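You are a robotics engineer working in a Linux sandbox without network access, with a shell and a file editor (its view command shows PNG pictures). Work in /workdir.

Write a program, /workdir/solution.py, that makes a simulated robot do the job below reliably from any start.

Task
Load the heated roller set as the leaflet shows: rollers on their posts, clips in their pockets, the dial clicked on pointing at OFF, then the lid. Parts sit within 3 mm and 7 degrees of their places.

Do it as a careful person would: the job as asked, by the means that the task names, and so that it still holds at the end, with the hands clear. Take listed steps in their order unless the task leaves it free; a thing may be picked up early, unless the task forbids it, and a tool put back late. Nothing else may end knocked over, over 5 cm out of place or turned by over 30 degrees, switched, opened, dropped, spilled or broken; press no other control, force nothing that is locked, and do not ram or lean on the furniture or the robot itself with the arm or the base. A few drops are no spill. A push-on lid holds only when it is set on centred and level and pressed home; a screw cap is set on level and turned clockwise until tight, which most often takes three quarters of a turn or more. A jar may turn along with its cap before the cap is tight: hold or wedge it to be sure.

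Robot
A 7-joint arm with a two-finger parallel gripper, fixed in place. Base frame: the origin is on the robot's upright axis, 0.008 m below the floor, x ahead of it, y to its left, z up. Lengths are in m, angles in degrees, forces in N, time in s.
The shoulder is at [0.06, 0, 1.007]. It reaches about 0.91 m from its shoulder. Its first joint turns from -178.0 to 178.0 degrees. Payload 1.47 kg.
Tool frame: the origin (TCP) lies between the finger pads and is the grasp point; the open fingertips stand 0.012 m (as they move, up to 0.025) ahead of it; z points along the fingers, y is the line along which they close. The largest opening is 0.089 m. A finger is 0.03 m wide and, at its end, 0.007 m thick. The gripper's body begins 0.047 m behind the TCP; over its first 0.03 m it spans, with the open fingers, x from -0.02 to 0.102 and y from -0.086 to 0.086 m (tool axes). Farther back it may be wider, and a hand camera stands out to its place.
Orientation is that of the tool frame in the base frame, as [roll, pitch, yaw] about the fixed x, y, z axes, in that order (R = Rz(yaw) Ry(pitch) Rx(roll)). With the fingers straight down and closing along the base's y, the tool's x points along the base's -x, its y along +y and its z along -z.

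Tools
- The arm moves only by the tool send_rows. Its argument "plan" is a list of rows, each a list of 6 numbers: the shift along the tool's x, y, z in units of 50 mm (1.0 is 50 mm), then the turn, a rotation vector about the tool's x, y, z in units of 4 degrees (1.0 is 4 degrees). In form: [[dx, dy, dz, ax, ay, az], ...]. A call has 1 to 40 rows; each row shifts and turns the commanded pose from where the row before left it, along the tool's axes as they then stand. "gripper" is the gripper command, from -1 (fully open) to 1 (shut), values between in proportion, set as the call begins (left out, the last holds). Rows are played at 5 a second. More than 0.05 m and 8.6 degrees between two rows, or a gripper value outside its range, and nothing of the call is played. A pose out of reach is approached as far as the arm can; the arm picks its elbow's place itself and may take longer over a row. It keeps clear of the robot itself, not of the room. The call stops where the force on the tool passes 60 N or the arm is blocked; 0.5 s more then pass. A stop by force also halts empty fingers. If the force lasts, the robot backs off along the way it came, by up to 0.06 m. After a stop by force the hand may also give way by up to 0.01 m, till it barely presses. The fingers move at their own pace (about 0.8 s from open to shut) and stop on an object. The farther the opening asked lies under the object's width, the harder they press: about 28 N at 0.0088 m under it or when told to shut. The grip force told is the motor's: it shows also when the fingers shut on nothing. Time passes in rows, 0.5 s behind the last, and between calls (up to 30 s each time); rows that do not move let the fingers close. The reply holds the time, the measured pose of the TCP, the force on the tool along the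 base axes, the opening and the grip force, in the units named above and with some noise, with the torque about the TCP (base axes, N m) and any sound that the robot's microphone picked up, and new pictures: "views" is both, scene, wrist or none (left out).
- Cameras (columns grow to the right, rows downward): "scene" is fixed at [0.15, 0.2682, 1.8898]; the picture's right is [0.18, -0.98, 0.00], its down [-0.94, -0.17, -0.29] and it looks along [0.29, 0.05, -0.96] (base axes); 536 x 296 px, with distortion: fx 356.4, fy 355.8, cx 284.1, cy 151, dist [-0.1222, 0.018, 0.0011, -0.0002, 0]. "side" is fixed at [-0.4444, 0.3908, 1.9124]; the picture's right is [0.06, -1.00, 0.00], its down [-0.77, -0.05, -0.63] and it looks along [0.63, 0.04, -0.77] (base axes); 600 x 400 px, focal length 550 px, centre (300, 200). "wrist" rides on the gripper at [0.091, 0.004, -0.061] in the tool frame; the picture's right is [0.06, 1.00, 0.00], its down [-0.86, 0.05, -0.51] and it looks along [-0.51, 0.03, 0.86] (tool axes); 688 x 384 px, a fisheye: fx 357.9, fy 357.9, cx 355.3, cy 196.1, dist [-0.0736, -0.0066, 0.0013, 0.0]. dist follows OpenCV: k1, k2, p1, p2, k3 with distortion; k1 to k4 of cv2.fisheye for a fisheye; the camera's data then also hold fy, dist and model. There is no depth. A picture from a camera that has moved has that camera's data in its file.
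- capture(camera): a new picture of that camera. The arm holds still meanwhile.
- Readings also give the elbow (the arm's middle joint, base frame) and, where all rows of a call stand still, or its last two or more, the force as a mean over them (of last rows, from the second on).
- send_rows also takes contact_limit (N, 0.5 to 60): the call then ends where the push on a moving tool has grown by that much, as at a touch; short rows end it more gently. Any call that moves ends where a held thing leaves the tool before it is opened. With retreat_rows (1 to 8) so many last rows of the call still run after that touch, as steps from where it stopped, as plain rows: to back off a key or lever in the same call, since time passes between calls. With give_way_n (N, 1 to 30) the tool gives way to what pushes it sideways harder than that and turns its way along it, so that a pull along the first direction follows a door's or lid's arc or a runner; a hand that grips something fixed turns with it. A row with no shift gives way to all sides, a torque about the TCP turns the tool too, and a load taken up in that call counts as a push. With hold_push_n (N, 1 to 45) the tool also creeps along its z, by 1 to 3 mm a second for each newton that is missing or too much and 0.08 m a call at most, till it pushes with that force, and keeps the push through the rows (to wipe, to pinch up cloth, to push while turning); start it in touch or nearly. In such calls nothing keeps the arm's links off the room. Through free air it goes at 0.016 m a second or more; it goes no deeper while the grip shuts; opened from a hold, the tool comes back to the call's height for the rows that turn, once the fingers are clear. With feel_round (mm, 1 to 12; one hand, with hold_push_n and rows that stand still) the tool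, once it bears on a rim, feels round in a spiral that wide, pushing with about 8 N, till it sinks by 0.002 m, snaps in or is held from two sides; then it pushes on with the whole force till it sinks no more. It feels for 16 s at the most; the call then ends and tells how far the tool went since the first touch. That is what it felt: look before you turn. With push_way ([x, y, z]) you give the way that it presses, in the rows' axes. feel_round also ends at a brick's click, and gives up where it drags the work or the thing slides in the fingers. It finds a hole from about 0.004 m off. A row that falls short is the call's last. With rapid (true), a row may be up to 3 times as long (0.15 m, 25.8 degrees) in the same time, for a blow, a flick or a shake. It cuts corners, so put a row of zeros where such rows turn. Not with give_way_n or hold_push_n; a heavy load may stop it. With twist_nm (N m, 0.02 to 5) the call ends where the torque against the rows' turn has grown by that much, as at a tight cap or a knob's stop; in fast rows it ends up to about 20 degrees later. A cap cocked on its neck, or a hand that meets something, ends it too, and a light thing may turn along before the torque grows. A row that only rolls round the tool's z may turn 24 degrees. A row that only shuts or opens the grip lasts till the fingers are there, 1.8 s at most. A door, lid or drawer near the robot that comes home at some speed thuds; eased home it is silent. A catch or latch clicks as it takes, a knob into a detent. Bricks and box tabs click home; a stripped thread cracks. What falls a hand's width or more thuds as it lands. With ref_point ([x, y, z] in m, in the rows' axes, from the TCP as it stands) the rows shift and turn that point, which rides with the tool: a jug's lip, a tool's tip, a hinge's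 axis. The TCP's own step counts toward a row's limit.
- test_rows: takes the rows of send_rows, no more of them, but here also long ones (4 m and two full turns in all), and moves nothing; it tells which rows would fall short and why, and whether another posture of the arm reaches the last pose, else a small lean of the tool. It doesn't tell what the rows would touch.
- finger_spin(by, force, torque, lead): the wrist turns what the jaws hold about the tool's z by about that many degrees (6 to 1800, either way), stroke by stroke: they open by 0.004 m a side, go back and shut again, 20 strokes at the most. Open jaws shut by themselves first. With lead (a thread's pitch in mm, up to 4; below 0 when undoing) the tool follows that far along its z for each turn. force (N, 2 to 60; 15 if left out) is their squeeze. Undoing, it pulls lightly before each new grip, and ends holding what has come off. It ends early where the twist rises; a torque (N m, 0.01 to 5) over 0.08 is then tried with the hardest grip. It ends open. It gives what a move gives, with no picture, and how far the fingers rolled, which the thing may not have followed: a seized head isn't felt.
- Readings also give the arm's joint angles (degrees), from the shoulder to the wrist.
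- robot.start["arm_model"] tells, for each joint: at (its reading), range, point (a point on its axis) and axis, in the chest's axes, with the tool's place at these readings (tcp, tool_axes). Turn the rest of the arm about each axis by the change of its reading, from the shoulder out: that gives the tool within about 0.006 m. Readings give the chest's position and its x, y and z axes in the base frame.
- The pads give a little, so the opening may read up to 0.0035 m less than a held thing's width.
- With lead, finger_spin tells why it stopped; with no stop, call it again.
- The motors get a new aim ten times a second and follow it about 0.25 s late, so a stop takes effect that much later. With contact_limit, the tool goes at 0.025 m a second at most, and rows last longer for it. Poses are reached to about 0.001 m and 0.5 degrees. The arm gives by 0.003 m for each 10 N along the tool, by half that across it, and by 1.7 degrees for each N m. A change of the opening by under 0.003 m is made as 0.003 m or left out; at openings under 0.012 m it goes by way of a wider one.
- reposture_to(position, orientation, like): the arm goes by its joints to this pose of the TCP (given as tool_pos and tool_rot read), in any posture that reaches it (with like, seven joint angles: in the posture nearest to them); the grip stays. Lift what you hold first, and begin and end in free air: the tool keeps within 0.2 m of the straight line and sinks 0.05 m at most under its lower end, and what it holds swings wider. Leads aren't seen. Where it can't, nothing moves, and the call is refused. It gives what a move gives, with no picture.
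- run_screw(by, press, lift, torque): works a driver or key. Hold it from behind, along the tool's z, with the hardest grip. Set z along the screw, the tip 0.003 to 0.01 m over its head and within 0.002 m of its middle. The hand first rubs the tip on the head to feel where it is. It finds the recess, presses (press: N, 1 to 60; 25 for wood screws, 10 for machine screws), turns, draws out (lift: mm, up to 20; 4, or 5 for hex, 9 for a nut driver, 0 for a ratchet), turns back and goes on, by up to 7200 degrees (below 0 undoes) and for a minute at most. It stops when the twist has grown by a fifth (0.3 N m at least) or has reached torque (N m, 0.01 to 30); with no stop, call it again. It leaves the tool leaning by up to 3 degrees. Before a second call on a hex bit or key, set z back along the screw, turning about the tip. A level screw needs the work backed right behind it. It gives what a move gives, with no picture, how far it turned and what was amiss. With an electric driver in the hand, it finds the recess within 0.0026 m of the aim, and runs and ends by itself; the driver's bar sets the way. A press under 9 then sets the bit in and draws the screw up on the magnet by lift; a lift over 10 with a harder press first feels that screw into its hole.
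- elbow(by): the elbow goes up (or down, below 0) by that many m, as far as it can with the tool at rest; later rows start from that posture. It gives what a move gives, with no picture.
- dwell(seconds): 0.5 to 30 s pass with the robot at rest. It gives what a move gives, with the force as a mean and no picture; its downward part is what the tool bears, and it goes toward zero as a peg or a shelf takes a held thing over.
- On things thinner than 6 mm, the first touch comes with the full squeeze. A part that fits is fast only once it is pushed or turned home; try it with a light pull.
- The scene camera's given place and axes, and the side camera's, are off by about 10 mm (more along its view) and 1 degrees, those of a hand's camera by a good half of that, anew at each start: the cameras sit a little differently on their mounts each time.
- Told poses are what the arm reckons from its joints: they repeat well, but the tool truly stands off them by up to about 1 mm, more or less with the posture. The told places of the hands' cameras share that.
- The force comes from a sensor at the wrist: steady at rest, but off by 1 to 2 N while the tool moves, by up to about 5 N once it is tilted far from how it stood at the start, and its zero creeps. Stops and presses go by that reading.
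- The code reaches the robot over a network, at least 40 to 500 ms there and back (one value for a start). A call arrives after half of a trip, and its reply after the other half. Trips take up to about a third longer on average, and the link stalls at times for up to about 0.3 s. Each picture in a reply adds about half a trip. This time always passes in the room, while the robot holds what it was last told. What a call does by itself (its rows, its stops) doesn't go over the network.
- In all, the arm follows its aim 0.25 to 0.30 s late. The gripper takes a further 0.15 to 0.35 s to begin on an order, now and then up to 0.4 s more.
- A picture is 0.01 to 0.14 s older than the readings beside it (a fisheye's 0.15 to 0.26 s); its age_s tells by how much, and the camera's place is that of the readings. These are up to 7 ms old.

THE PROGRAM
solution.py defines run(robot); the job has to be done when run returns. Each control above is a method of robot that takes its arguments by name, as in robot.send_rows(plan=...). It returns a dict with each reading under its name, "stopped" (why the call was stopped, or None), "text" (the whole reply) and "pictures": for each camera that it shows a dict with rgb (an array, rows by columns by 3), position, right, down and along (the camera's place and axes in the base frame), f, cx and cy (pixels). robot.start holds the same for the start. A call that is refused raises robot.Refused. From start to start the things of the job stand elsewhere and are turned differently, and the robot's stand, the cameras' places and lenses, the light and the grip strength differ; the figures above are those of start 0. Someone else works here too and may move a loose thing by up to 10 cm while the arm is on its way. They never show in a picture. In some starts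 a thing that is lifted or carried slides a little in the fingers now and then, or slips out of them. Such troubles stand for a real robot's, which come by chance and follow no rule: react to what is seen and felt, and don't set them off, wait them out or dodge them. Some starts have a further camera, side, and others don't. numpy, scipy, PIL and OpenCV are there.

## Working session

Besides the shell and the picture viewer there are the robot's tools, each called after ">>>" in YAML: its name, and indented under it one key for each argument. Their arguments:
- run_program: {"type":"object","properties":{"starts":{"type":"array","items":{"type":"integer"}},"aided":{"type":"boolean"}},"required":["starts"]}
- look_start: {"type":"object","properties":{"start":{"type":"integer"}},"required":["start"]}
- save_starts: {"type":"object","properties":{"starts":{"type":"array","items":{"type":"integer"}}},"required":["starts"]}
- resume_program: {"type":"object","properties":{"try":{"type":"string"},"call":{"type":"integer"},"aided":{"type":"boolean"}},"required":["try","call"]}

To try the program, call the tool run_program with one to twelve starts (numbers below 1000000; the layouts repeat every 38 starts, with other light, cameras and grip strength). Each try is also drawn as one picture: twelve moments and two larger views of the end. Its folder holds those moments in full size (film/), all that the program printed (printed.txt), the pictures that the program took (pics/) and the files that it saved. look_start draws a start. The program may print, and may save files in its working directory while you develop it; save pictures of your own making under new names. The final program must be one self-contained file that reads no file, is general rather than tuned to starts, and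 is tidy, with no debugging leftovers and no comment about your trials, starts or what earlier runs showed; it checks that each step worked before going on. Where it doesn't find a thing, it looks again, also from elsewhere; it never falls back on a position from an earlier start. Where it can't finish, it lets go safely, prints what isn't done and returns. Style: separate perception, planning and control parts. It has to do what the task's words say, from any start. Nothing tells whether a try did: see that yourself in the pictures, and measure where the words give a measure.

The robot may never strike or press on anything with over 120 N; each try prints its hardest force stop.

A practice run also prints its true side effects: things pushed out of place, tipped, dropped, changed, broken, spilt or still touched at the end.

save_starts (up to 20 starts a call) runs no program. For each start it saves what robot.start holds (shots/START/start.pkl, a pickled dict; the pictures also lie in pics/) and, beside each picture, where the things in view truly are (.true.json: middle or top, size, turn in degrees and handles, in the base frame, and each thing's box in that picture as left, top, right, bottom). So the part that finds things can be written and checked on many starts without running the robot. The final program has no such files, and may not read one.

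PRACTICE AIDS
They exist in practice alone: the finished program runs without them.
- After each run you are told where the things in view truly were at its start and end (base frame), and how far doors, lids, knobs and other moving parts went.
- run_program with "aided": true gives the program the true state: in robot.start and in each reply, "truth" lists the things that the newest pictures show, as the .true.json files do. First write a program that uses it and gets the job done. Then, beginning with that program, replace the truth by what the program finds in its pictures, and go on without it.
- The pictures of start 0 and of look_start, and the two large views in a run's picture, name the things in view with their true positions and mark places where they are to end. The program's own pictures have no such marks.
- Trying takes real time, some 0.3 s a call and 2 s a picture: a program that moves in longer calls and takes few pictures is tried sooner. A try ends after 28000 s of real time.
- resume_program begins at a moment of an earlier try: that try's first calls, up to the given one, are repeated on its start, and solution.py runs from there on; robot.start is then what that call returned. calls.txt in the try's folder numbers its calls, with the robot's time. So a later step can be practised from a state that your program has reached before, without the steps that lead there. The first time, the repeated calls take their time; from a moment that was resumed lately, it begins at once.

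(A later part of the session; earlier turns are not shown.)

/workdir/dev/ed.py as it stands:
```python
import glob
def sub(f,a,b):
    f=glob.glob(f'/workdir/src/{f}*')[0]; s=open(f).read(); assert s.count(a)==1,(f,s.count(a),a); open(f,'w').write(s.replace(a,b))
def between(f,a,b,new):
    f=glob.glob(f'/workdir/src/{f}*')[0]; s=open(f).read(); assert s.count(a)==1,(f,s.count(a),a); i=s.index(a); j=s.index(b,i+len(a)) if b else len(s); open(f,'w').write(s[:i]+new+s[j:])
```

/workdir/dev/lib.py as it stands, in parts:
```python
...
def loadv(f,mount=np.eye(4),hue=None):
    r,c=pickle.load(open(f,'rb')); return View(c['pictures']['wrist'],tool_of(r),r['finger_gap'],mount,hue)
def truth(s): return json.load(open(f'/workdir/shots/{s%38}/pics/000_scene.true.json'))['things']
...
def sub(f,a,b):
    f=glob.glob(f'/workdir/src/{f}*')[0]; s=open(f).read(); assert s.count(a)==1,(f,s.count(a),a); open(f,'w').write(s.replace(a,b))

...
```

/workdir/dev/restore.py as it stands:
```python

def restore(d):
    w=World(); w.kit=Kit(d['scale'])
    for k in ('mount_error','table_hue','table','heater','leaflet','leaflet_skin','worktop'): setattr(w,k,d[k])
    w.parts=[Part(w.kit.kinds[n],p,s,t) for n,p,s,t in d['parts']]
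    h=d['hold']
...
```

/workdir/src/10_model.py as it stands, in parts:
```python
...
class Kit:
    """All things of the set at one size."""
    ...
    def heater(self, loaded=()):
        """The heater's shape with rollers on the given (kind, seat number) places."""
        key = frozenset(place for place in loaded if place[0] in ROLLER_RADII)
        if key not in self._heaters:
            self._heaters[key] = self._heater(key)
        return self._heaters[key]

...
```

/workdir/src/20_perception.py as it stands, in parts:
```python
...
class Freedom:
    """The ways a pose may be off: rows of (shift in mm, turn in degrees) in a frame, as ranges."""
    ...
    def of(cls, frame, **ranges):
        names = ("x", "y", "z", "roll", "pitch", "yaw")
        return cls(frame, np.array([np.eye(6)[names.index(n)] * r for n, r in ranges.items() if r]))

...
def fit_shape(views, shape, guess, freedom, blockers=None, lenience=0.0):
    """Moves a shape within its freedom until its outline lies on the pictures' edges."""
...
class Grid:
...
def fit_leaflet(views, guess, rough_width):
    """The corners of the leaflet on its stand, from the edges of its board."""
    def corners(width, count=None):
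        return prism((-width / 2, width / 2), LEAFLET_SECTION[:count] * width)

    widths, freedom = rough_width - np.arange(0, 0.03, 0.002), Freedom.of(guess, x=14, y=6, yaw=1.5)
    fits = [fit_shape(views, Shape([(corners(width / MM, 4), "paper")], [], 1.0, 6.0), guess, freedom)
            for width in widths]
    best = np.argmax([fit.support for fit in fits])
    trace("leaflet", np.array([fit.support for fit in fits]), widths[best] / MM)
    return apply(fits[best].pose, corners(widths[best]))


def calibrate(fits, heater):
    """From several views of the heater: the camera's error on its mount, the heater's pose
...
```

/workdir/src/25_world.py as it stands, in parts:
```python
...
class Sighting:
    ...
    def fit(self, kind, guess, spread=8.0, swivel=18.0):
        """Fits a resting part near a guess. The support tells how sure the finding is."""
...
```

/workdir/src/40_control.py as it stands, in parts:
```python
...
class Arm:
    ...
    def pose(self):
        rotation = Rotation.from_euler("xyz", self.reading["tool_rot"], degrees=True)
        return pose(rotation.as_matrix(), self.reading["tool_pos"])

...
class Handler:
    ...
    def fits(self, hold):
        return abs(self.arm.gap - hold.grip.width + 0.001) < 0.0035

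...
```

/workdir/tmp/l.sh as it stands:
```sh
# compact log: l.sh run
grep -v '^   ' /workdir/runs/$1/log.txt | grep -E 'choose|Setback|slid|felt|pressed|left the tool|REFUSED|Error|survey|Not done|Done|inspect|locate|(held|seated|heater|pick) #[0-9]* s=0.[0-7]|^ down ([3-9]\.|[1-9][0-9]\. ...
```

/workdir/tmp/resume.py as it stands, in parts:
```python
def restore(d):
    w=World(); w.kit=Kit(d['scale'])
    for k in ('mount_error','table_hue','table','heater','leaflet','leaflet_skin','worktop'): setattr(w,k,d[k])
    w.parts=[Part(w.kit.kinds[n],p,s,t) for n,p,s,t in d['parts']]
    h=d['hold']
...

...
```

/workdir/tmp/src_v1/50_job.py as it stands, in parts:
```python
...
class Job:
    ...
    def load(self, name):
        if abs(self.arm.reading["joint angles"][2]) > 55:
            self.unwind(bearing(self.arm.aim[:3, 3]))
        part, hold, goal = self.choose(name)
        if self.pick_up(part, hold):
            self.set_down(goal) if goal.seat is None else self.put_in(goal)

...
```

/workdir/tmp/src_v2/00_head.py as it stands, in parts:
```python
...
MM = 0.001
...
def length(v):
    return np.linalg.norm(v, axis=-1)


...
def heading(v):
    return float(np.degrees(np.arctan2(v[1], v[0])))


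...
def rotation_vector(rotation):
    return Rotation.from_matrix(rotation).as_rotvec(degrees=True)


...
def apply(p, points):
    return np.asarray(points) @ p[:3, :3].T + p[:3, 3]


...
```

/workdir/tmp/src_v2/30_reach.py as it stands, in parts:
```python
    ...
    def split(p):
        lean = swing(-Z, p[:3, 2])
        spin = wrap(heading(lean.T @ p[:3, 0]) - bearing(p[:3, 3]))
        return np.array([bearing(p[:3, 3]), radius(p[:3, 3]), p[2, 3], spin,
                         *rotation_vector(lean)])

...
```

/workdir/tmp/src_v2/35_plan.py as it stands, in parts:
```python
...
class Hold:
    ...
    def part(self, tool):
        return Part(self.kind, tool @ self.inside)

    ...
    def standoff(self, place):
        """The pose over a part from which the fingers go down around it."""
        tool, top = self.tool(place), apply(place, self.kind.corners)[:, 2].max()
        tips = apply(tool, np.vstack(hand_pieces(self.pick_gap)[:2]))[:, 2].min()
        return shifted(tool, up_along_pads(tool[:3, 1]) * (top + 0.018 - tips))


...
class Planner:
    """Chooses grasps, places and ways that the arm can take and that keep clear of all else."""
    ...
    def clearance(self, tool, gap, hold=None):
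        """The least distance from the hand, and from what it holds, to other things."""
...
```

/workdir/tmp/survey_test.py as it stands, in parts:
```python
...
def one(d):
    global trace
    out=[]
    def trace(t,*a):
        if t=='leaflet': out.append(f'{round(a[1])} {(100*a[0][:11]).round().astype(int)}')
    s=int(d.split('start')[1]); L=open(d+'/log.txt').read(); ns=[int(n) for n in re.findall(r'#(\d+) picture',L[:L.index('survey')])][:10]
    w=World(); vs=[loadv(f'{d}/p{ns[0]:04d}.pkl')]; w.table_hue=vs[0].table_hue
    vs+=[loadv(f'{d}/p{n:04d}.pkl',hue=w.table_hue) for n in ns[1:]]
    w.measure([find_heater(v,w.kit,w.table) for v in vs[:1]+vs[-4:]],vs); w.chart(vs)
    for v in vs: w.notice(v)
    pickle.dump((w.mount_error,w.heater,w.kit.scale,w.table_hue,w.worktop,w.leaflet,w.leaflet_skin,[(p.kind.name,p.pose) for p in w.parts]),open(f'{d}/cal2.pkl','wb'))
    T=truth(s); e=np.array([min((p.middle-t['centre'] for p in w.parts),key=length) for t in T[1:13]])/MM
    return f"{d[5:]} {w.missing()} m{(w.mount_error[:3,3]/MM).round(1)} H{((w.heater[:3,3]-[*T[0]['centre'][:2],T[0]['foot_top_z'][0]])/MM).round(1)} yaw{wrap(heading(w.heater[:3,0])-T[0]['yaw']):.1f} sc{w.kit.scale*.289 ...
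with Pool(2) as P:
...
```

```bash
cd /workdir && python - <<'E'
exec(open('dev/ed.py').read())
sub('20','''    best = np.argmax([fit.support for fit in fits])
    trace("leaflet", np.array([fit.support for fit in fits]), widths[best] / MM)
    return apply(fits[best].pose, corners(widths[best]))
''','''    good = max(fit.support for fit in fits) - 0.05
    return next(apply(fit.pose, corners(width)) for fit, width in zip(fits, widths) if fit.support > good)
''')
E
sed -i 's/ "+out\[0\]/ {length(w.leaflet[0]-w.leaflet[5]):.3f}"/' tmp/survey_test.py
python tmp/survey_test.py '018*' '020*' | awk '{print $1,$NF}' | xargs
cat > tmp/t7.py <<'E'
exec(open('/workdir/dev/lib.py').read())
for d in ['runs/020_start117','runs/020_start119','runs/020_start51','runs/018_start77']:
    m,H,sc,hue,wt,lf,_,parts=pickle.load(open(d+'/cal2.pkl','rb'))
    fs=sorted(glob.glob(d+'/p0*.pkl'))[:10]
    vs=[loadv(f,m,hue) for f in fs]; K=Kit(sc)
    for it in range(3):
        out=[];F=[]
        for v in vs:
            v.pose=v.told@m
            f=fit_shape([v],K.heater(),H,Freedom.of(H,x=6,y=6,z=4,yaw=2)); F.append(f); out.append(f'{length(f.pose[:3,3]-H[:3,3])/MM:.1f}/{f.support:.2f}' )
        print(d[5:],(m[:3,3]/MM).round(1),rotation_vector(m[:3,:3]).round(2),H[:3,3],round(heading(H[:3,0]),2),*out)
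        m,H,s,miss=calibrate([f for f in F if f.support>.6],H); K=Kit(K.scale*s)
    T=truth(int(d.split('start')[1])); print(np.array([min((p[:2,3]-t['centre'][:2] for _,p in parts),key=length) for t in T[1:13]]).T.round(4)/MM)
E
python tmp/t7.py
```

```text
018_start100 0.450 018_start111 0.451 018_start77 0.395 018_start78 0.391 018_start80 0.405 018_start89 0.408 020_start0 0.454 020_start117 0.445 020_start119 0.417 020_start120 0.420 020_start121 0.397 020_start122 0.422 020_start123 0.414 020_start124 0.419 020_start125 0.449 020_start13 0.410 020_start39 0.394 020_start51 0.407
020_start117 [-5.4  5.2 -0.5] [-0.53 -0.11  0.37] [0.489 0.237 0.739] -40.36 0.6/0.96 0.4/0.97 0.7/0.98 0.6/0.96 0.6/0.95 0.8/1.00 0.3/0.97 0.6/0.98 0.2/0.96 0.7/0.98
020_start117 [-5.3  5.3 -0.5] [-0.52 -0.12  0.37] [0.489 0.237 0.739] -40.37 0.6/0.96 0.4/0.97 0.8/0.98 0.6/0.96 0.7/0.95 0.8/1.00 0.3/0.97 0.6/0.98 0.2/0.96 0.7/0.98
020_start117 [-5.3  5.3 -0.5] [-0.52 -0.12  0.37] [0.489 0.237 0.739] -40.37 0.6/0.96 0.4/0.97 0.8/0.98 0.6/0.96 0.7/0.95 0.8/1.00 0.3/0.97 0.6/0.98 0.2/0.96 0.7/0.98
[[-1.8 -2.5 -3.7 -4.  -1.8 -2.2 -2.  -4.5 -2.6 -3.4 -2.5 -2.1]
 [ 1.2  0.5  2.2  3.2  2.1  0.6  0.2  3.4  0.9  3.9  0.8  0. ]]
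020_start119 [ 3.4  5.5 -5. ] [ 0.2  -0.24  0.09] [0.532 0.375 0.732] -142.5 0.7/0.98 0.5/0.98 0.3/0.93 0.5/0.96 0.3/0.97 0.7/0.99 0.2/0.97 0.8/0.99 0.1/0.96 0.4/0.98
020_start119 [ 3.4  5.5 -5. ] [ 0.2  -0.24  0.09] [0.532 0.375 0.732] -142.51 0.7/0.98 0.5/0.98 0.3/0.93 0.5/0.96 0.3/0.97 0.7/0.99 0.2/0.97 0.8/0.99 0.1/0.96 0.4/0.98
020_start119 [ 3.4  5.5 -5. ] [ 0.2  -0.24  0.09] [0.532 0.375 0.732] -142.51 0.7/0.98 0.5/0.98 0.3/0.93 0.5/0.96 0.3/0.97 0.7/0.99 0.2/0.97 0.8/0.99 0.1/0.96 0.4/0.98
[[ 0.5  1.5  0.6  0.5  0.2  1.1  0.6  0.2 -0.   0.3  0.7  0.7]
 [-1.5 -2.5 -2.8 -1.6 -1.1 -1.3 -1.2 -3.1 -0.9 -3.7 -0.8 -0.9]]
020_start51 [ 4.9  2.9 -7.2] [-0.03  0.06 -0.07] [0.589 0.27  0.744] 118.29 0.1/0.97 0.7/0.97 0.4/0.95 0.4/0.93 0.3/0.94 0.4/0.96 0.2/0.98 0.4/0.98 0.3/0.96 0.6/0.98
020_start51 [ 4.9  2.9 -7.2] [-0.03  0.07 -0.07] [0.589 0.27  0.744] 118.29 0.1/0.97 0.6/0.97 0.5/0.95 0.4/0.93 0.3/0.94 0.5/0.96 0.2/0.98 0.3/0.98 0.3/0.96 0.6/0.98
020_start51 [ 4.9  2.9 -7.2] [-0.03  0.07 -0.07] [0.589 0.27  0.744] 118.29 0.1/0.97 0.6/0.97 0.5/0.95 0.4/0.93 0.3/0.94 0.5/0.96 0.2/0.98 0.3/0.98 0.3/0.96 0.6/0.98
[[-1.1 -0.8 -2.4 -1.6 -2.4 -1.5 -2.4 -1.5 -1.4 -3.4 -1.6 -2.8]
 [ 0.2 -0.  -1.4  0.1 -0.3 -1.3 -0.7  0.3  0.4 -0.8 -0.7 -0.2]]
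018_start77 [ 3.7 -0.7  3.8] [-0.14 -0.11 -0.76] [0.655 0.196 0.749] -36.58 0.2/0.99 1.0/0.96 1.1/0.96 0.7/0.96 0.7/0.95 0.4/0.96 0.5/0.97 0.5/0.97 0.3/0.98 0.3/0.98
018_start77 [ 3.7 -0.6  3.8] [-0.13 -0.1  -0.76] [0.655 0.196 0.749] -36.58 0.3/0.99 1.1/0.96 1.1/0.96 0.7/0.96 0.7/0.95 0.4/0.96 0.5/0.97 0.5/0.97 0.3/0.98 0.4/0.98
018_start77 [ 3.7 -0.7  3.8] [-0.13 -0.1  -0.76] [0.655 0.196 0.749] -36.58 0.3/0.99 1.1/0.96 1.1/0.96 0.7/0.96 0.7/0.95 0.4/0.96 0.5/0.97 0.5/0.97 0.3/0.98 0.4/0.98
[[ 0.8  0.8 -0.1 -0.   0.6 -0.4  0.6  1.3  0.9  0.9  0.6  0.1]
 [-1.3 -1.3 -2.3 -2.2 -1.2 -3.2 -2.3 -1.2 -1.4 -1.3 -2.4 -0.6]]
```

```bash
cd /workdir && cat tmp/plan_test.py dev/restore.py
```

```text
exec(open('/workdir/dev/lib.py').read())
import multiprocessing as mp
def one(d):
    out=[d]
    f=sorted(glob.glob(d+'/s0*.pkl'))
    if not f: return d+' none'
    D=[pickle.load(open(x,'rb')) for x in f[:2]]; D=[x for x in D if x['heater'] is not None][0]
    w,_=restore(D); tool=station(bearing(w.deck),.44)
    for name in ORDER:
        n=0
        while w.free_seats(name) and n<8:
            n+=1; t=time.time()
            part,hold=next_pick(w,name,[])
            if not part: out.append(f'{name} NONE {[round(radius(p.middle),2) for p in w.loose(name)]}'); break
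            T=hold.tool(part.pose); so=hold.standoff(part.pose)
            Planner(w).route(tool,so,hold.pick_gap); w.forget(part)
            P=Planner(w,hold.kind)
            if hold.seat_tries:
                g=P.seat_for(hold); place=w.heater@g.place
            else:
                g=P.stopover_for(hold,P.free_spots(hold.kind,part.middle)); place=g.place
            Planner(w).route(T,hold.tool(shifted(place,.07*Z)),hold.grip.width,hold)
            w.parts.append(Part(hold.kind,place,seat=g.seat)); tool=hold.tool(place)
            l=angle_between(T[:3,2],-Z)
            if l>5 or g.seat is None or g.cost>1 or time.time()-t>4 or name=='lid': out.append(f'{name} r={radius(part.middle):.2f} lean={l:.0f} play={hold.play} seat={g.seat} c={g.cost:.1f} t={time.time()-t:.1f}')
    t=time.time(); v=Planner(w).vantages(D['camera'],w.deck); out.append(f'vant {time.time()-t:.1f} '+str([(round(wrap(heading(x[:3,0])-bearing(w.deck))),round(angle_between(x[:3,2],-Z))) for x in v]))
    return '\n  '.join(out)
with mp.Pool(4) as p:
    for r in p.map(one,sorted(glob.glob('runs/'+sys.argv[1]))): print(r)

def restore(d):
    w=World(); w.kit=Kit(d['scale'])
    for k in ('mount_error','table_hue','table','heater','leaflet','leaflet_skin','worktop'): setattr(w,k,d[k])
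    w.parts=[Part(w.kit.kinds[n],p,s,t) for n,p,s,t in d['parts']]
    h=d['hold']
    return w,h and Hold(w.kit.kinds[h[0]],w.kit.kinds[h[0]].grips[h[1]],*h[2:])
```

```bash
cd /workdir && python - <<'E'
s=open('tmp/plan_test.py').read()
s=s.replace("    w,_=restore(D);","""    if os.path.exists(d+'/cal2.pkl'):
        D.update(zip(('mount_error','heater','scale','table_hue','worktop','leaflet','leaflet_skin','parts'),pickle.load(open(d+'/cal2.pkl','rb')))); D['table']=D['heater'][2,3]; D['parts']=[(n,p,.5,None) for n,p in D['parts']]
    w,_=restore(D);""").replace("if l>5 or g.seat is None or g.cost>1 or time.time()-t>4 or name=='lid'","if l>25 or g.seat is None or g.cost>2 or time.time()-t>4 or room<.008").replace("so=hold.standoff(part.pose)","so=hold.standoff(part.pose); room=Planner(w,part.kind,part).clearance(T,hold.pick_gap)").replace("play={hold.play}","play={hold.play} room={room/MM:.1f}").replace("    t=time.time(); v=Planner","    #").replace("Pool(4)","Pool(2)").replace("'\\n  '.join","' | '.join")
open('tmp/plan_test.py','w').write(s)
E
python tmp/plan_test.py '020*'
```

```text
runs/020_start0 | lid r=0.83 lean=50 play=0.016 room=20.0 seat=0 c=2.6 t=0.1
runs/020_start117 | clip r=0.57 lean=0 play=0.016 room=7.3 seat=2 c=0.7 t=0.1
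runs/020_start119 | lid r=0.80 lean=30 play=0.016 room=20.0 seat=0 c=2.0 t=0.1
runs/020_start120 | dial r=0.76 lean=20 play=0.016 room=20.0 seat=None c=1.1 t=1.1
runs/020_start121 | medium r=0.75 lean=40 play=0.007 room=3.7 seat=None c=2.0 t=5.7 | lid r=0.76 lean=30 play=0.016 room=20.0 seat=0 c=1.3 t=0.1
runs/020_start122
runs/020_start123
runs/020_start124
runs/020_start125 | clip r=0.52 lean=0 play=0.007 room=5.5 seat=2 c=0.4 t=0.2
runs/020_start13 | lid r=0.83 lean=50 play=0.016 room=20.0 seat=0 c=2.8 t=0.1
runs/020_start39 | small r=0.84 lean=40 play=0.016 room=20.0 seat=0 c=1.9 t=0.9 | clip r=0.76 lean=20 play=0.016 room=20.0 seat=None c=1.0 t=0.2 | clip r=0.60 lean=20 play=0.016 room=20.0 seat=0 c=2.7 t=0.2 | lid r=0.84 lean=40 play=0.016 room=20.0 seat=None c=1.8 t=0.3
runs/020_start51 | lid r=0.83 lean=50 play=0.016 room=20.0 seat=0 c=2.8 t=0.1
```

```bash
cd /workdir && sh tmp/l.sh 020_start51 130 | awk '/slipped/{p=1} p' | head -14; awk '/slipped/{p=1} p' runs/020_start51/log.txt | grep -E '^ (pick|held|step)' | head -12 | cut -c1-100; echo; sh tmp/l.sh 020_start120 130 | awk '/slipped/{p=1} p' | head -24;  echo; sh tmp/l.sh 020_start123 110 | head -50
```

```text
Setback: the part slipped out of the fingers
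 inspect [0.4511 0.5149 0.7634] 0.13
 locate dial [0.45 0.57 0.75] [-0. -0. -1.] 0.95
 choose dial 12.22 [0.45 0.57 0.75] False
 pick #359 s=0.79 d=[ 0.33 -1.53  0.01] e=[0. 0. 0.]
 choose dial 12.2 [0.39 0.5  0.75] False
 choose dial 12.2 [0.39 0.5  0.75] False
 choose dial 12.2 [0.4  0.5  0.75] False
 choose dial 12.2 [0.39 0.5  0.75] False
 choose dial 12.2 [0.4  0.5  0.75] False
 choose dial 12.2 [0.39 0.5  0.75] False
 choose dial 12.2 [0.4  0.5  0.75] False
 choose dial 12.2 [0.4  0.5  0.75] False
 choose dial 12.2 [0.4  0.5  0.75] False
 step s0329 cpu=21 dial
 step s0342 cpu=23 dial
 step s0345 cpu=23 dial
 pick #348 s=0.91 d=[-1.43  0.94  0.01] e=[0. 0. 0.]
 step s0351 cpu=39 dial
 held #354 s=0.99 d=[ 0.43  0.38 -0.45] e=[ 0.   -0.64 -0.  ]
 pick #359 s=0.79 d=[ 0.33 -1.53  0.01] e=[0. 0. 0.]
 step s0359 cpu=39 dial
 pick #362 s=0.89 d=[-0.02  0.25  0.  ] e=[0. 0. 0.]
 step s0365 cpu=59 dial
 held #368 s=1.00 d=[ 0.07  0.53 -0.49] e=[ 0.   -0.67  0.  ]
 pick #373 s=0.84 d=[ 0.14 -0.57  0.  ] e=[0. 0. 0.]

Setback: the part slipped out of the fingers
 inspect [0.6192 0.1487 0.7601] 0.13
 locate small [0.51 0.07 0.86] [ 0.07  0.87 -0.49] 0.4
 inspect [0.5938 0.2916 0.8016] 0.13
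 seated #252 s=0.62 d=[0.88 4.14 0.51] e=[0. 0. 0.]
 seated #252 s=0.54 d=[ 2.35 -1.16  0.01] e=[0. 0. 0.]
 seated #252 s=0.54 d=[ 2.42 -3.09 -0.  ] e=[0. 0. 0.]
 seated #252 s=0.34 d=[ 4.13 -2.23  0.  ] e=[0. 0. 0.]
 locate small [0.47 0.18 0.88] [-0.    0.51 -0.86] 0.31
 inspect [0.5094 0.4029 0.8016] 0.13
 locate small [0.53 0.28 0.89] [-0.   0.8 -0.6] 0.24
 inspect [0.5839 0.1194 0.7601] 0.07
 locate small [0.52 0.06 0.86] [ 0.04  0.04 -1.  ] 0.25
Setback: no small part was found that the hand can take
 inspect [0.5516 0.3473 0.8101] 0.13
 seated #309 s=0.63 d=[-3.29  0.55 -1.92] e=[-0.  0.  0.]
 seated #309 s=0.49 d=[ 0.6  -3.23  0.02] e=[-0.  0.  0.]
 seated #309 s=0.35 d=[ 3.22 -0.22  0.02] e=[-0. -0.  0.]
 seated #309 s=0.33 d=[ 3.42 -1.22 -0.02] e=[ 0. -0.  0.]
 locate small [0.44 0.22 0.89] [ 0.11  0.86 -0.5 ] 0.32
 inspect [0.5097 0.4029 0.8016] 0.13
 locate small [0.54 0.28 0.9 ] [-0.07  0.84 -0.54] 0.28
 inspect [0.5941 0.2916 0.8016] 0.13
 seated #328 s=0.60 d=[0.92 4.21 0.52] e=[-0.  0.  0.]

survey [0.3731 0.3286 0.732 ] -113.1 0.9625 18 []
 choose large 0.17 [0.49 0.09 0.76] True
 choose large 0.02 [0.21 0.35 0.76] True
 choose large 0.11 [0.07 0.35 0.76] True
  #64 t=127.7 send29  p=[0.1308, 0.3883, 0.9258] r=[179.7, 0.1, 92.6] F=[0.6, 0.3, 0.0] gap=0.0 g=22.6 q=[35, 
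Setback: the part slipped out of the fingers
 inspect [0.1308 0.3883 0.752 ] 0.13
 locate large [0.14 0.39 0.75] [-0.01  1.    0.  ] 1.05
 locate medium [0.2  0.5  0.75] [-0.  1. -0.] 1.02
 choose large 0.01 [0.12 0.31 0.76] True
 choose large 6.09 [0.14 0.39 0.75] False
 choose large 6.02 [0.18 0.38 0.75] False
  #114 t=244.4 send11  p=[0.1888, 0.4028, 0.8844] r=[-179.9, 0.1, 70.6] F=[0.6, 0.1, 0.1] gap=0.0 g=22.5 q=[40
Setback: the part slipped out of the fingers
 inspect [0.1888 0.4028 0.752 ] 0.13
 locate large [0.13 0.4  0.75] [ 0.01  1.   -0.  ] 1.06
 choose large 6.03 [0.13 0.4  0.75] False
  #134 t=296.1 send13  p=[0.1888, 0.4004, 0.8905] r=[-179.9, -0.1, 69.2] F=[0.2, -0.1, 0.4] gap=0.0 g=19.9 q=[
Setback: the part slipped out of the fingers
 inspect [0.1888 0.4004 0.752 ] 0.13
 locate large [0.24 0.51 0.75] [-0.01  1.   -0.  ] 1.04
 locate clip [0.29 0.51 0.89] [-0.24  0.91 -0.35] 0.34
 inspect [0.3449 0.2621 0.7955] 0.13
 seated #158 s=0.49 d=[ 3.49 -1.77  0.  ] e=[0. 0. 0.]
 seated #158 s=0.40 d=[-5.43 -4.21  0.01] e=[0. 0. 0.]
 seated #158 s=0.54 d=[ 3.97 -0.86  0.  ] e=[0. 0. 0.]
 seated #158 s=0.48 d=[ 4.56 -1.21  0.  ] e=[0. 0. 0.]
 seated #158 s=0.47 d=[ 3.09 -2.42  0.  ] e=[0. 0. 0.]
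 seated #158 s=0.52 d=[ 2.86 -2.21  0.  ] e=[0. 0. 0.]
 seated #158 s=0.58 d=[3.   0.31 1.73] e=[0. 0. 0.]
 seated #158 s=0.51 d=[2.86 0.74 1.65] e=[0. 0. 0.]
 seated #158 s=0.55 d=[2.35 4.96 1.34] e=[0. 0. 0.]
 seated #158 s=0.59 d=[1.99 2.84 1.14] e=[0. 0. 0.]
 seated #158 s=0.54 d=[1.71 2.56 0.98] e=[0. 0. 0.]
 seated #158 s=0.65 d=[2.64 1.16 1.52] e=[0. 0. 0.]
 seated #158 s=0.55 d=[ 3.05 -2.52  0.01] e=[0. 0. 0.]
 seated #158 s=0.55 d=[ 1.86 -3.22  0.  ] e=[0. 0. 0.]
 seated #158 s=0.58 d=[ 3.27 -2.35  0.01] e=[0. 0. 0.]
 seated #158 s=0.58 d=[-0.49 -3.29 -0.01] e=[0. 0. 0.]
 seated #158 s=0.56 d=[ 2.3  -2.79  0.  ] e=[0. 0. 0.]
 seated #158 s=0.51 d=[ 3.73 -1.47  0.01] e=[0. 0. 0.]
 seated #158 s=0.59 d=[ 4.82 -0.22  0.01] e=[0. 0. 0.]
 seated #158 s=0.57 d=[ 3.38 -2.36  0.  ] e=[0. 0. 0.]
 seated #158 s=0.51 d=[4.2  1.57 0.01] e=[0. 0. 0.]
 seated #158 s=0.55 d=[4.32 0.31 0.01] e=[0. 0. 0.]
 seated #158 s=0.48 d=[4.23 0.77 0.01] e=[0. 0. 0.]
 seated #158 s=0.48 d=[ 2.74 -2.09  0.  ] e=[0. 0. 0.]
 locate small [0.29 0.14 0.81] [-0.11  0.56 -0.82] 0.28
 inspect [0.4014 0.3949 0.7955] 0.13
 seated #167 s=0.37 d=[ 3.93 -1.44  0.02] e=[0. 0. 0.]
```

```bash
cd /workdir && ls src runs | head -80 && wc -l src/* && cat src/00_head.py src/10_model.py
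```

```text
runs:
002_start1
004_start0
005_start0
006_start1
006_start18
006_start2
006_start4
007_start0
008_start0
009_start0
010_start1
010_start13
010_start15
010_start34
010_start35
010_start4
011_start0
011_start13
012_start38
012_start39
012_start40
012_start51
013_start38
014_start38
015_start38
016_start38
017_start38
018_start100
018_start111
018_start77
018_start78
018_start80
018_start89
020_start0
020_start117
020_start119
020_start120
020_start121
020_start122
020_start123
020_start124
020_start125
020_start13
020_start39
020_start51

src:
00_head.py
10_model.py
20_perception.py
25_world.py
30_reach.py
35_plan.py
40_control.py
50_job.py
   110 src/00_head.py
   320 src/10_model.py
   424 src/20_perception.py
   502 src/25_world.py
    79 src/30_reach.py
   304 src/35_plan.py
   321 src/40_control.py
   206 src/50_job.py
  2266 total
"""Loads a heated roller set: rollers, clips, dial and lid, in the leaflet's order.

Parts of this file: geometry, the model of the set, perception, planning, control, the job.
Lengths are in metres, angles in degrees, and poses are 4 x 4 matrices in the base frame.
"""
import contextlib
import functools
import heapq
import itertools
from dataclasses import dataclass

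import cv2
import numpy as np
from scipy.ndimage import (binary_dilation, gaussian_filter, gaussian_filter1d, map_coordinates,
                           maximum_filter1d)
from scipy.optimize import least_squares
from scipy.spatial import ConvexHull
from scipy.spatial.transform import Rotation


class Setback(Exception):
    """A step did not work out; the job looks again, first at `place`, and retries."""

    def __init__(self, reason, place=None):
        super().__init__(reason)
        self.place = place


# ======================================================================================
# Geometry
# ======================================================================================

MM = 0.001
X, Y, Z = np.eye(3)


def unit(v):
    v = np.asarray(v, float)
    return v / (np.linalg.norm(v, axis=-1, keepdims=True) + 1e-12)


def length(v):
    return np.linalg.norm(v, axis=-1)


def wrap(angle, period=360.0):
    return (angle + period / 2) % period - period / 2


def heading(v):
    return float(np.degrees(np.arctan2(v[1], v[0])))


def toward(angle):
    return np.array([np.cos(np.radians(angle)), np.sin(np.radians(angle)), 0.0])


def turn(axis, angle):
    """Rotation matrix about an axis."""
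    return cv2.Rodrigues(np.asarray(axis, float) * np.radians(angle))[0]


def swing(a, b):
    """The shortest rotation that takes direction a to direction b."""
    axis = np.cross(a, b)
    if length(axis) < 1e-9:
        axis = np.cross(a, X if abs(a[0]) < 0.9 else Y)
    return turn(unit(axis), angle_between(a, b))


def angle_between(a, b):
    return float(np.degrees(np.arccos(np.clip(unit(a) @ unit(b), -1, 1))))


def rotation_vector(rotation):
    return Rotation.from_matrix(rotation).as_rotvec(degrees=True)


def pose(rotation=np.eye(3), position=(0, 0, 0)):
    result = np.eye(4)
    result[:3, :3], result[:3, 3] = rotation, position
    return result


def inverse(p):
    return pose(p[:3, :3].T, -p[:3, :3].T @ p[:3, 3])


def apply(p, points):
    return np.asarray(points) @ p[:3, :3].T + p[:3, 3]


def shifted(p, offset):
    return pose(p[:3, :3], p[:3, 3] + offset)


def turned_about(point, rotation):
    """The motion that rotates about a point."""
    return pose(rotation, point - rotation @ point)


def small_motion(step):
    """The pose for three shifts in millimetres and a rotation vector in degrees."""
    return pose(turn(step[3:6], 1.0), np.asarray(step[:3]) * MM)


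def ramp(value, low, high):
    return np.clip((value - low) / (high - low), 0, 1)


# ======================================================================================
# The model of the set (millimetres at nominal size; the true size is measured at each start)
# ======================================================================================

ROLLER_RADII = {"large": 18.0, "medium": 14.0, "small": 11.0}
ROLLER_PAINTS = {"large": "yellow", "medium": "blue", "small": "pink"}
ROLLER_HEIGHT = 63.0
POST_RADII = {"large": 10.0, "medium": 7.0, "small": 4.7}
POST_ROWS = {"large": 66.0, "medium": 16.0, "small": -28.0}
POST_COLUMNS = (-110.0, -57.0, -4.0, 49.0)
POST_HEIGHT = 45.0
DECK = 46.0
POCKET_COLUMN, POCKET_ROWS = 106.0, (72.0, 38.0, 4.0, -30.0)
SHAFT, LID_MIDDLE = (90.2, -81.0), (0.0, 21.0)
LAMP, LETTER_O, OFF_TICK = (16.5, -81.0), (48.0, -81.0), (73.6, -81.0)
LID_TOP, HANDLE_TOP = 76.9, 97.7
# In widths of the leaflet: the section of its leaning board, then the back edge of its foot.
LEAFLET_SECTION = np.array([(0, 0), (0, 0.007), (0.348, 0.636), (0.353, 0.634), (0.45, 0)])
ORDER = ("large", "medium", "small", "clip", "dial", "lid")


def box(xs, ys, zs):
    return np.array(list(itertools.product(xs, ys, zs)), float)


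def disc(size, height, middle=(0, 0), sides=32):
    return np.array([toward(a) * size + (*middle, height) for a in np.arange(sides) * 360 / sides])


def oblong(half_x, half_y, height, middle):
    return np.array([(1, -1, 0), (1, 1, 0), (-1, 1, 0), (-1, -1, 0)]) * (half_x, half_y, 0) + (
        *middle, height)


def drum(size, low, high, middle=(0, 0), sides=32):
    return np.vstack([disc(size, z, middle, sides) for z in (low, high)])


def prism(xs, section):
    return np.array([(x, y, z) for x in xs for y, z in section], float)


def bevelled(half_x, half_y, low, high, bevel):
    x, y = half_x - bevel, half_y - bevel
    return np.vstack([box((-half_x, half_x), (-y, y), (low + bevel, high - bevel)),
                      box((-x, x), (-half_y, half_y), (low + bevel, high - bevel)),
                      box((-x, x), (-y, y), (low, high))])


def skin(corner_sets, spacing):
    """Points all over the faces of convex bodies, but for their undersides."""
    points = []
    for corners in corner_sets:
        hull = ConvexHull(corners)
        for triangle in corners[hull.simplices[hull.equations[:, 2] > -0.99]]:
            count = int(length(triangle - np.roll(triangle, 1, axis=0)).max() / spacing) + 1
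            i, j = np.triu_indices(count + 1)
            points.append(np.stack([i, j - i, count - j], axis=1) @ triangle / count)
    points = np.vstack(points)
    points = points[np.argsort(-points[:, 2])]
    return points[np.unique((points / spacing).round(), axis=0, return_index=True)[1]]


class Solids:
    """Convex bodies, each given by the planes of its faces."""

    def __init__(self, planes):
        self.planes = list(planes)
        self.stack = np.vstack(self.planes)
        self.firsts = np.cumsum([0] + [len(p) for p in self.planes[:-1]])

    @classmethod
    def around(cls, corner_sets):
        return cls(np.unique(ConvexHull(c).equations.round(7), axis=0) for c in corner_sets)

    @classmethod
    def joined(cls, groups):
        return cls(p for group in groups for p in group.planes)

    def at(self, place):
        back = inverse(place)
        return Solids(p @ back for p in self.planes)

    def grown(self, margin):
        return Solids(p - (0, 0, 0, margin) for p in self.planes)

    def distance(self, points):
        """For each point, at most its distance from the nearest body (below 0 inside)."""
        heights = points @ self.stack[:, :3].T + self.stack[:, 3]
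        return np.maximum.reduceat(heights, self.firsts, axis=1).min(axis=1)

    def entries(self, eye, points):
        """Where each ray enters each body, as a share of the way to its point (inf: never)."""
        rates = (points - eye) @ self.stack[:, :3].T + 1e-12
        shares = -(self.stack[:, :3] @ eye + self.stack[:, 3]) / rates
        enter = np.maximum.reduceat(np.where(rates < 0, shares, 0), self.firsts, axis=1)
        leave = np.minimum.reduceat(np.where(rates > 0, shares, np.inf), self.firsts, axis=1)
        return np.where(enter < leave, enter, np.inf)


class Shape:
    """How a thing looks: points on the edges of its convex pieces and of its printed marks."""

    def __init__(self, pieces, marks, scale, spacing=2.0, above=-1.0, lines=()):
        """`lines`: edges (start, end, normal) of tinted faces that show from one side only."""
        rows = []

        def add(a, b, faces, outward, paint, is_mark, step):
            count = np.clip(round(length(b - a) / step), 1, 36)
            for share in (np.arange(count) + 0.5) / count:
                rows.append((a + (b - a) * share, unit(b - a), faces, unit(outward), paint, is_mark))

        for corners, paint in pieces:
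            hull = ConvexHull(corners)
            for i, j in itertools.product(range(len(hull.simplices) * bool(paint)), range(3)):
                faces = hull.equations[[i, hull.neighbors[i, j]], :3]
                if i < hull.neighbors[i, j] and faces[0] @ faces[1] < 0.9999:
                    a, b = corners[np.delete(hull.simplices[i], j)]
                    if max(a[2], b[2]) > above:
                        add(a, b, faces, faces.sum(axis=0), paint, False, spacing)
        for border, paint in marks:
            for a, b in zip(border, np.roll(border, -1, axis=0)):
                add(a, b, np.array([Z, -Z]), np.cross(b - a, Z), paint, True, min(spacing, 2.0))
        for a, b, normal in lines:
            add(a, b, np.array([normal, -Z]), np.cross(b - a, normal), "tinted", True, spacing)
        self.points, self.tangents, self.faces, self.outward, self.paints, self.is_mark = (
            np.array(column) for column in zip(*rows))
        self.points *= scale * MM
        self.corners = [corners * scale * MM for corners, _ in pieces]
        self.solids = Solids.around(self.corners)
        self.piece_paints = np.array([paint or "" for _, paint in pieces])

    def outline(self, eye):
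        """Indices of the edge points that show from `eye` (given in the thing's own frame)."""
        sight = self.points - eye
        index = np.flatnonzero(np.einsum("nfk,nk->nf", self.faces, sight).prod(axis=1) < 0)
        points, sight = self.points[index], sight[index]
        aside = unit(np.cross(self.tangents[index], sight))
        aside *= np.sign((aside * self.outward[index]).sum(axis=1))[:, None]
        entries = self.solids.entries(eye, points + aside * 0.004 * length(sight)[:, None])
        entries[:, self.piece_paints == "tinted"] = np.inf
        hidden = (entries < 1 - (2 * MM / length(sight))[:, None]).any(axis=1)
        alike = self.paints[index, None] == self.piece_paints
        merged = (np.isfinite(entries) & alike).any(axis=1) & ~self.is_mark[index]
        return index[~hidden & ~merged]


@dataclass
class Grip:
    """A way to pinch a part: along `axis` (None: any diameter) at a height on the part, with
    the fingertips `depth` beyond that, and no lower than `floor` on the upright part."""
    axis: object
    height: float
    width: float
    depth: float
    floor: float = 0.0


@dataclass
class Kind:
    """A sort of part. Its frame has the origin under its middle and z up as it is fitted.

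    Only the first of the `grips` serves for fitting it. It may sit in a seat at any of the
    `spins`, and meets the seat's rim at the height `mouth`. `rests` are the directions in its
    frame that can point up while it lies on the table.
    """
    name: str
    paint: str
    shape: Shape
    hull: list
    grips: list
    seats: list
    spins: tuple
    mouth: float
    rests: list

    def __post_init__(self):
        self.bulk = Solids.around(self.hull)
        self.corners = np.vstack(self.hull)
        self.skin = skin(self.hull, np.clip(np.ptp(self.corners) / 20, 0.004, 0.01))
        self.height = self.corners[:, 2].max()
        self.middle = Z * self.height / 2
        self.girth = length(self.corners[:, :2]).max()
        self.is_round = self.grips[0].axis is None
        solid = self.hull[-1]
        self.core = 0.8 * skin([solid], np.ptp(solid, axis=0).max() / 5) + 0.2 * solid.mean(axis=0)

    def resting(self, rotation, middle, level):
        """The pose, so turned, with the middle over `middle` and the lowest point at `level`."""
        lowest = (self.corners @ rotation[2]).min()
        return pose(rotation, (*(middle - rotation @ self.middle)[:2], level - lowest))

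    def rests_toward(self, side):
        """The rests; those of a round part turned about its axis toward a direction."""
        return [turn(Z, heading(side) * self.is_round) @ up for up in self.rests]

    def flipped(self, place, axis=Y):
        return place @ turned_about(self.middle, turn(axis, 180))


class Kit:
    """All things of the set at one size."""

    def __init__(self, scale):
        self.scale, self.mm = scale, scale * MM
        kinds = [self._roller(name) for name in ROLLER_RADII]
        self.kinds = {k.name: k for k in kinds + [self._clip(), self._dial(), self._lid()]}
        self._heaters = {}
        body, *fixtures = self.heater().corners
        self.heater_skin = np.vstack([skin([body], 0.008), skin(fixtures, 0.005)])

    def heater(self, loaded=()):
        """The heater's shape with rollers on the given (kind, seat number) places."""
        key = frozenset(place for place in loaded if place[0] in ROLLER_RADII)
        if key not in self._heaters:
            self._heaters[key] = self._heater(key)
        return self._heaters[key]

    def _heater(self, loaded):
        fixtures = [box((79, 134), (-45.5, 87.5), (DECK, DECK + 9.4)),
                    drum(3.2, DECK, DECK + 9, SHAFT, 8)]
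        marks = [(disc(5.2, DECK + 0.1, LAMP, 16), "red"), (disc(4.8, DECK, LETTER_O, 24), "white"),
                 (oblong(2.6, 1.5, DECK, OFF_TICK), "white")]
        marks += [(oblong(22.5, 11.3, DECK + 9.5, (POCKET_COLUMN, y)), "black") for y in POCKET_ROWS]
        for (name, y), (number, x) in itertools.product(POST_ROWS.items(), enumerate(POST_COLUMNS)):
            if (name, number) in loaded:
                fixtures.append(drum(ROLLER_RADII[name], DECK, DECK + ROLLER_HEIGHT, (x, y), 12))
                marks.append((disc(4.0, DECK + ROLLER_HEIGHT + 0.7, (x, y), 8), "red"))
            else:
                fixtures.append(drum(POST_RADII[name] + 0.5, DECK, DECK + POST_HEIGHT, (x, y), 10))
                outer, inner = (disc(ROLLER_RADII[name] + d, DECK, (x, y), 20) for d in (2.6, -1.45))
                marks += [(outer, ROLLER_PAINTS[name]), (inner[::-1], ROLLER_PAINTS[name])]
        body = bevelled(144.4, 102.4, 2.0, DECK, 2.3)
        return Shape([(body, "black")] + [(c, None) for c in fixtures], marks, self.scale, 6.0, 8.0)

    def _seat(self, x, y, lift=0.0, yaw=0.0):
        return pose(turn(Z, yaw), np.array([x, y, DECK + lift]) * self.mm)

    def _roller(self, name):
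        size, paint, top, mm = ROLLER_RADII[name], ROLLER_PAINTS[name], ROLLER_HEIGHT, self.mm
        pieces = [drum(size, 0.8, 2.5), drum(size - 0.85, 0, top), drum(size, top - 2.5, top)]
        return Kind(
            name, paint,
            Shape([(c, paint) for c in pieces], [(disc(4.0, top + 0.7, sides=16), "red")],
                  self.scale, 3.0),
            hull=[drum(size, 0, top, sides=16) * mm],
            grips=[Grip(None, height * mm, 2 * size * mm, 11 * mm) for height in (top - 9, 39, 24, 9)]
            + [Grip(Z, top / 2 * mm, top * mm, 8 * mm)],
            seats=[self._seat(x, POST_ROWS[name]) for x in POST_COLUMNS],
            spins=tuple(range(0, 360, 15)), mouth=POST_HEIGHT * mm, rests=[Z, X, -X, -Z])

    def _clip(self):
        mm, pieces = self.mm, []
        half = [prism((-12.8, 12.8), [(1.9, 21.5), (3.9, 20.9), (8.4, 36.1), (6.4, 36.7)]),
                prism((-21.5, 21.5), [(1.5, 21), (2.6, 23.1), (9.8, 15.3), (8.2, 13.7)])]
        for x in np.linspace(-20.5, 20.5, 7):
            half.append(prism((x - 1, x + 1), [(8.0, 14.2), (9.8, 15.3), (10.5, 7.5), (8.6, 7.5)]))
            half.append(prism((x - 1, x + 1), [(8.6, 7.5), (10.5, 7.5), (8.5, 0.5), (7.0, 0.8)]))
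        for side in (1, -1):
            pieces += [(c * (1, side, 1), "white") for c in half]
        pieces.append((box((-12.2, 12.2), (-2.2, 2.2), (21.5, 25)), "white"))
        section = [(side * y, z) for y, z in ((8.5, 0), (10.5, 7), (8.3, 36.5)) for side in (1, -1)]
        return Kind(
            "clip", "white", Shape(pieces, [], self.scale),
            hull=[prism((-22, 22), section) * mm],
            grips=[Grip(Y, 11 * mm, 21 * mm, 3 * mm, floor=2 * mm), Grip(X, 15 * mm, 44 * mm, 8 * mm)],
            seats=[self._seat(POCKET_COLUMN, y) for y in POCKET_ROWS],
            spins=(0, 180), mouth=10 * mm,
            rests=[Z, turn(X, 94) @ Z, turn(X, -94) @ Z, X, -X, -Z])

    def _dial(self):
        mm = self.mm
        pointer = oblong(5.6, 1.3, 15.7, (6.7, 0))
        return Kind(
            "dial", "grey",
            Shape([(drum(12.5, 0, 15), "grey")], [(pointer, "reddish")], self.scale, 1.0),
            hull=[drum(12.5, 0, 15, sides=16) * mm],
            grips=[Grip(None, height * mm, 25 * mm, 6.5 * mm) for height in (10, 5)]
            + [Grip(Z, 7.5 * mm, 15 * mm, 6 * mm)],
            seats=[self._seat(*SHAFT, lift=2.0, yaw=180.0)],
            spins=(0,), mouth=7 * mm, rests=[Z, X, -X, -Z])

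    def _lid(self):
        mm = self.mm
        cover = np.vstack([bevelled(140.6, 77.9, 0, LID_TOP, 1.5), oblong(140.6, 77.9, 0, (0, 0))])
        handle = bevelled(39.2, 7.6, LID_TOP, HANDLE_TOP, 2.0)
        low, high = (oblong(138.7, 75.5, height, (0, 0)) for height in (2.5, 71.2))
        inner_edges, floor = [], (LID_TOP + 1) * mm
        for i in range(4):
            inward = np.cross(Z, unit(low[i] - low[i - 1]))
            inner_edges += [(low[i], low[i - 1], inward), (high[i - 1], high[i], inward)]
        return Kind(
            "lid", "black",
            Shape([(handle, "black"), (cover, "tinted")], [], self.scale, 1.0, lines=inner_edges),
            hull=[cover * mm, handle * mm],
            grips=[Grip(Y, (HANDLE_TOP - 7) * mm, 16 * mm, 9 * mm, floor),
                   Grip(X, (HANDLE_TOP - 7) * mm, 80 * mm, 9 * mm, floor)],
            seats=[self._seat(*LID_MIDDLE)], spins=(0, 180), mouth=6 * mm, rests=[Z])


def finger_reach(gap):
    """How far the fingertips stand ahead of the TCP at this opening."""
    return 0.0115 + np.sqrt(0.055 ** 2 - (gap / 2 - 0.009) ** 2) - 0.042


def hand_pieces(gap):
    """Corners of the convex pieces of the gripper in the tool frame; the first two are fingers."""
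    tip, pad = finger_reach(gap) / MM, gap / 2 / MM
    finger = np.vstack([box((-15, 15), (pad, pad + 7), (tip, tip - 40)),
                        box((-7, 7), (pad + 12,), (tip - 10, tip - 40))])
    knuckle = prism((-18, 18), [(pad, tip - 36), (pad + 18, tip - 36), (pad + 36, tip - 58),
                                (pad, tip - 58)])
    links = box((-20, 20), (-pad - 42, pad + 42), (tip - 58, -100))
    palm = box((-40, 40), (-60, 60), (-72, -150))
    camera = box((20, 112), (-32, 32), (-42, -110))
    wrist = box((-50, 50), (-50, 50), (-150, -290))
    pairs = [piece * (1, side, 1) for piece in (finger, knuckle) for side in (1, -1)]
    return [piece * MM for piece in pairs + [links, palm, camera, wrist]]
```

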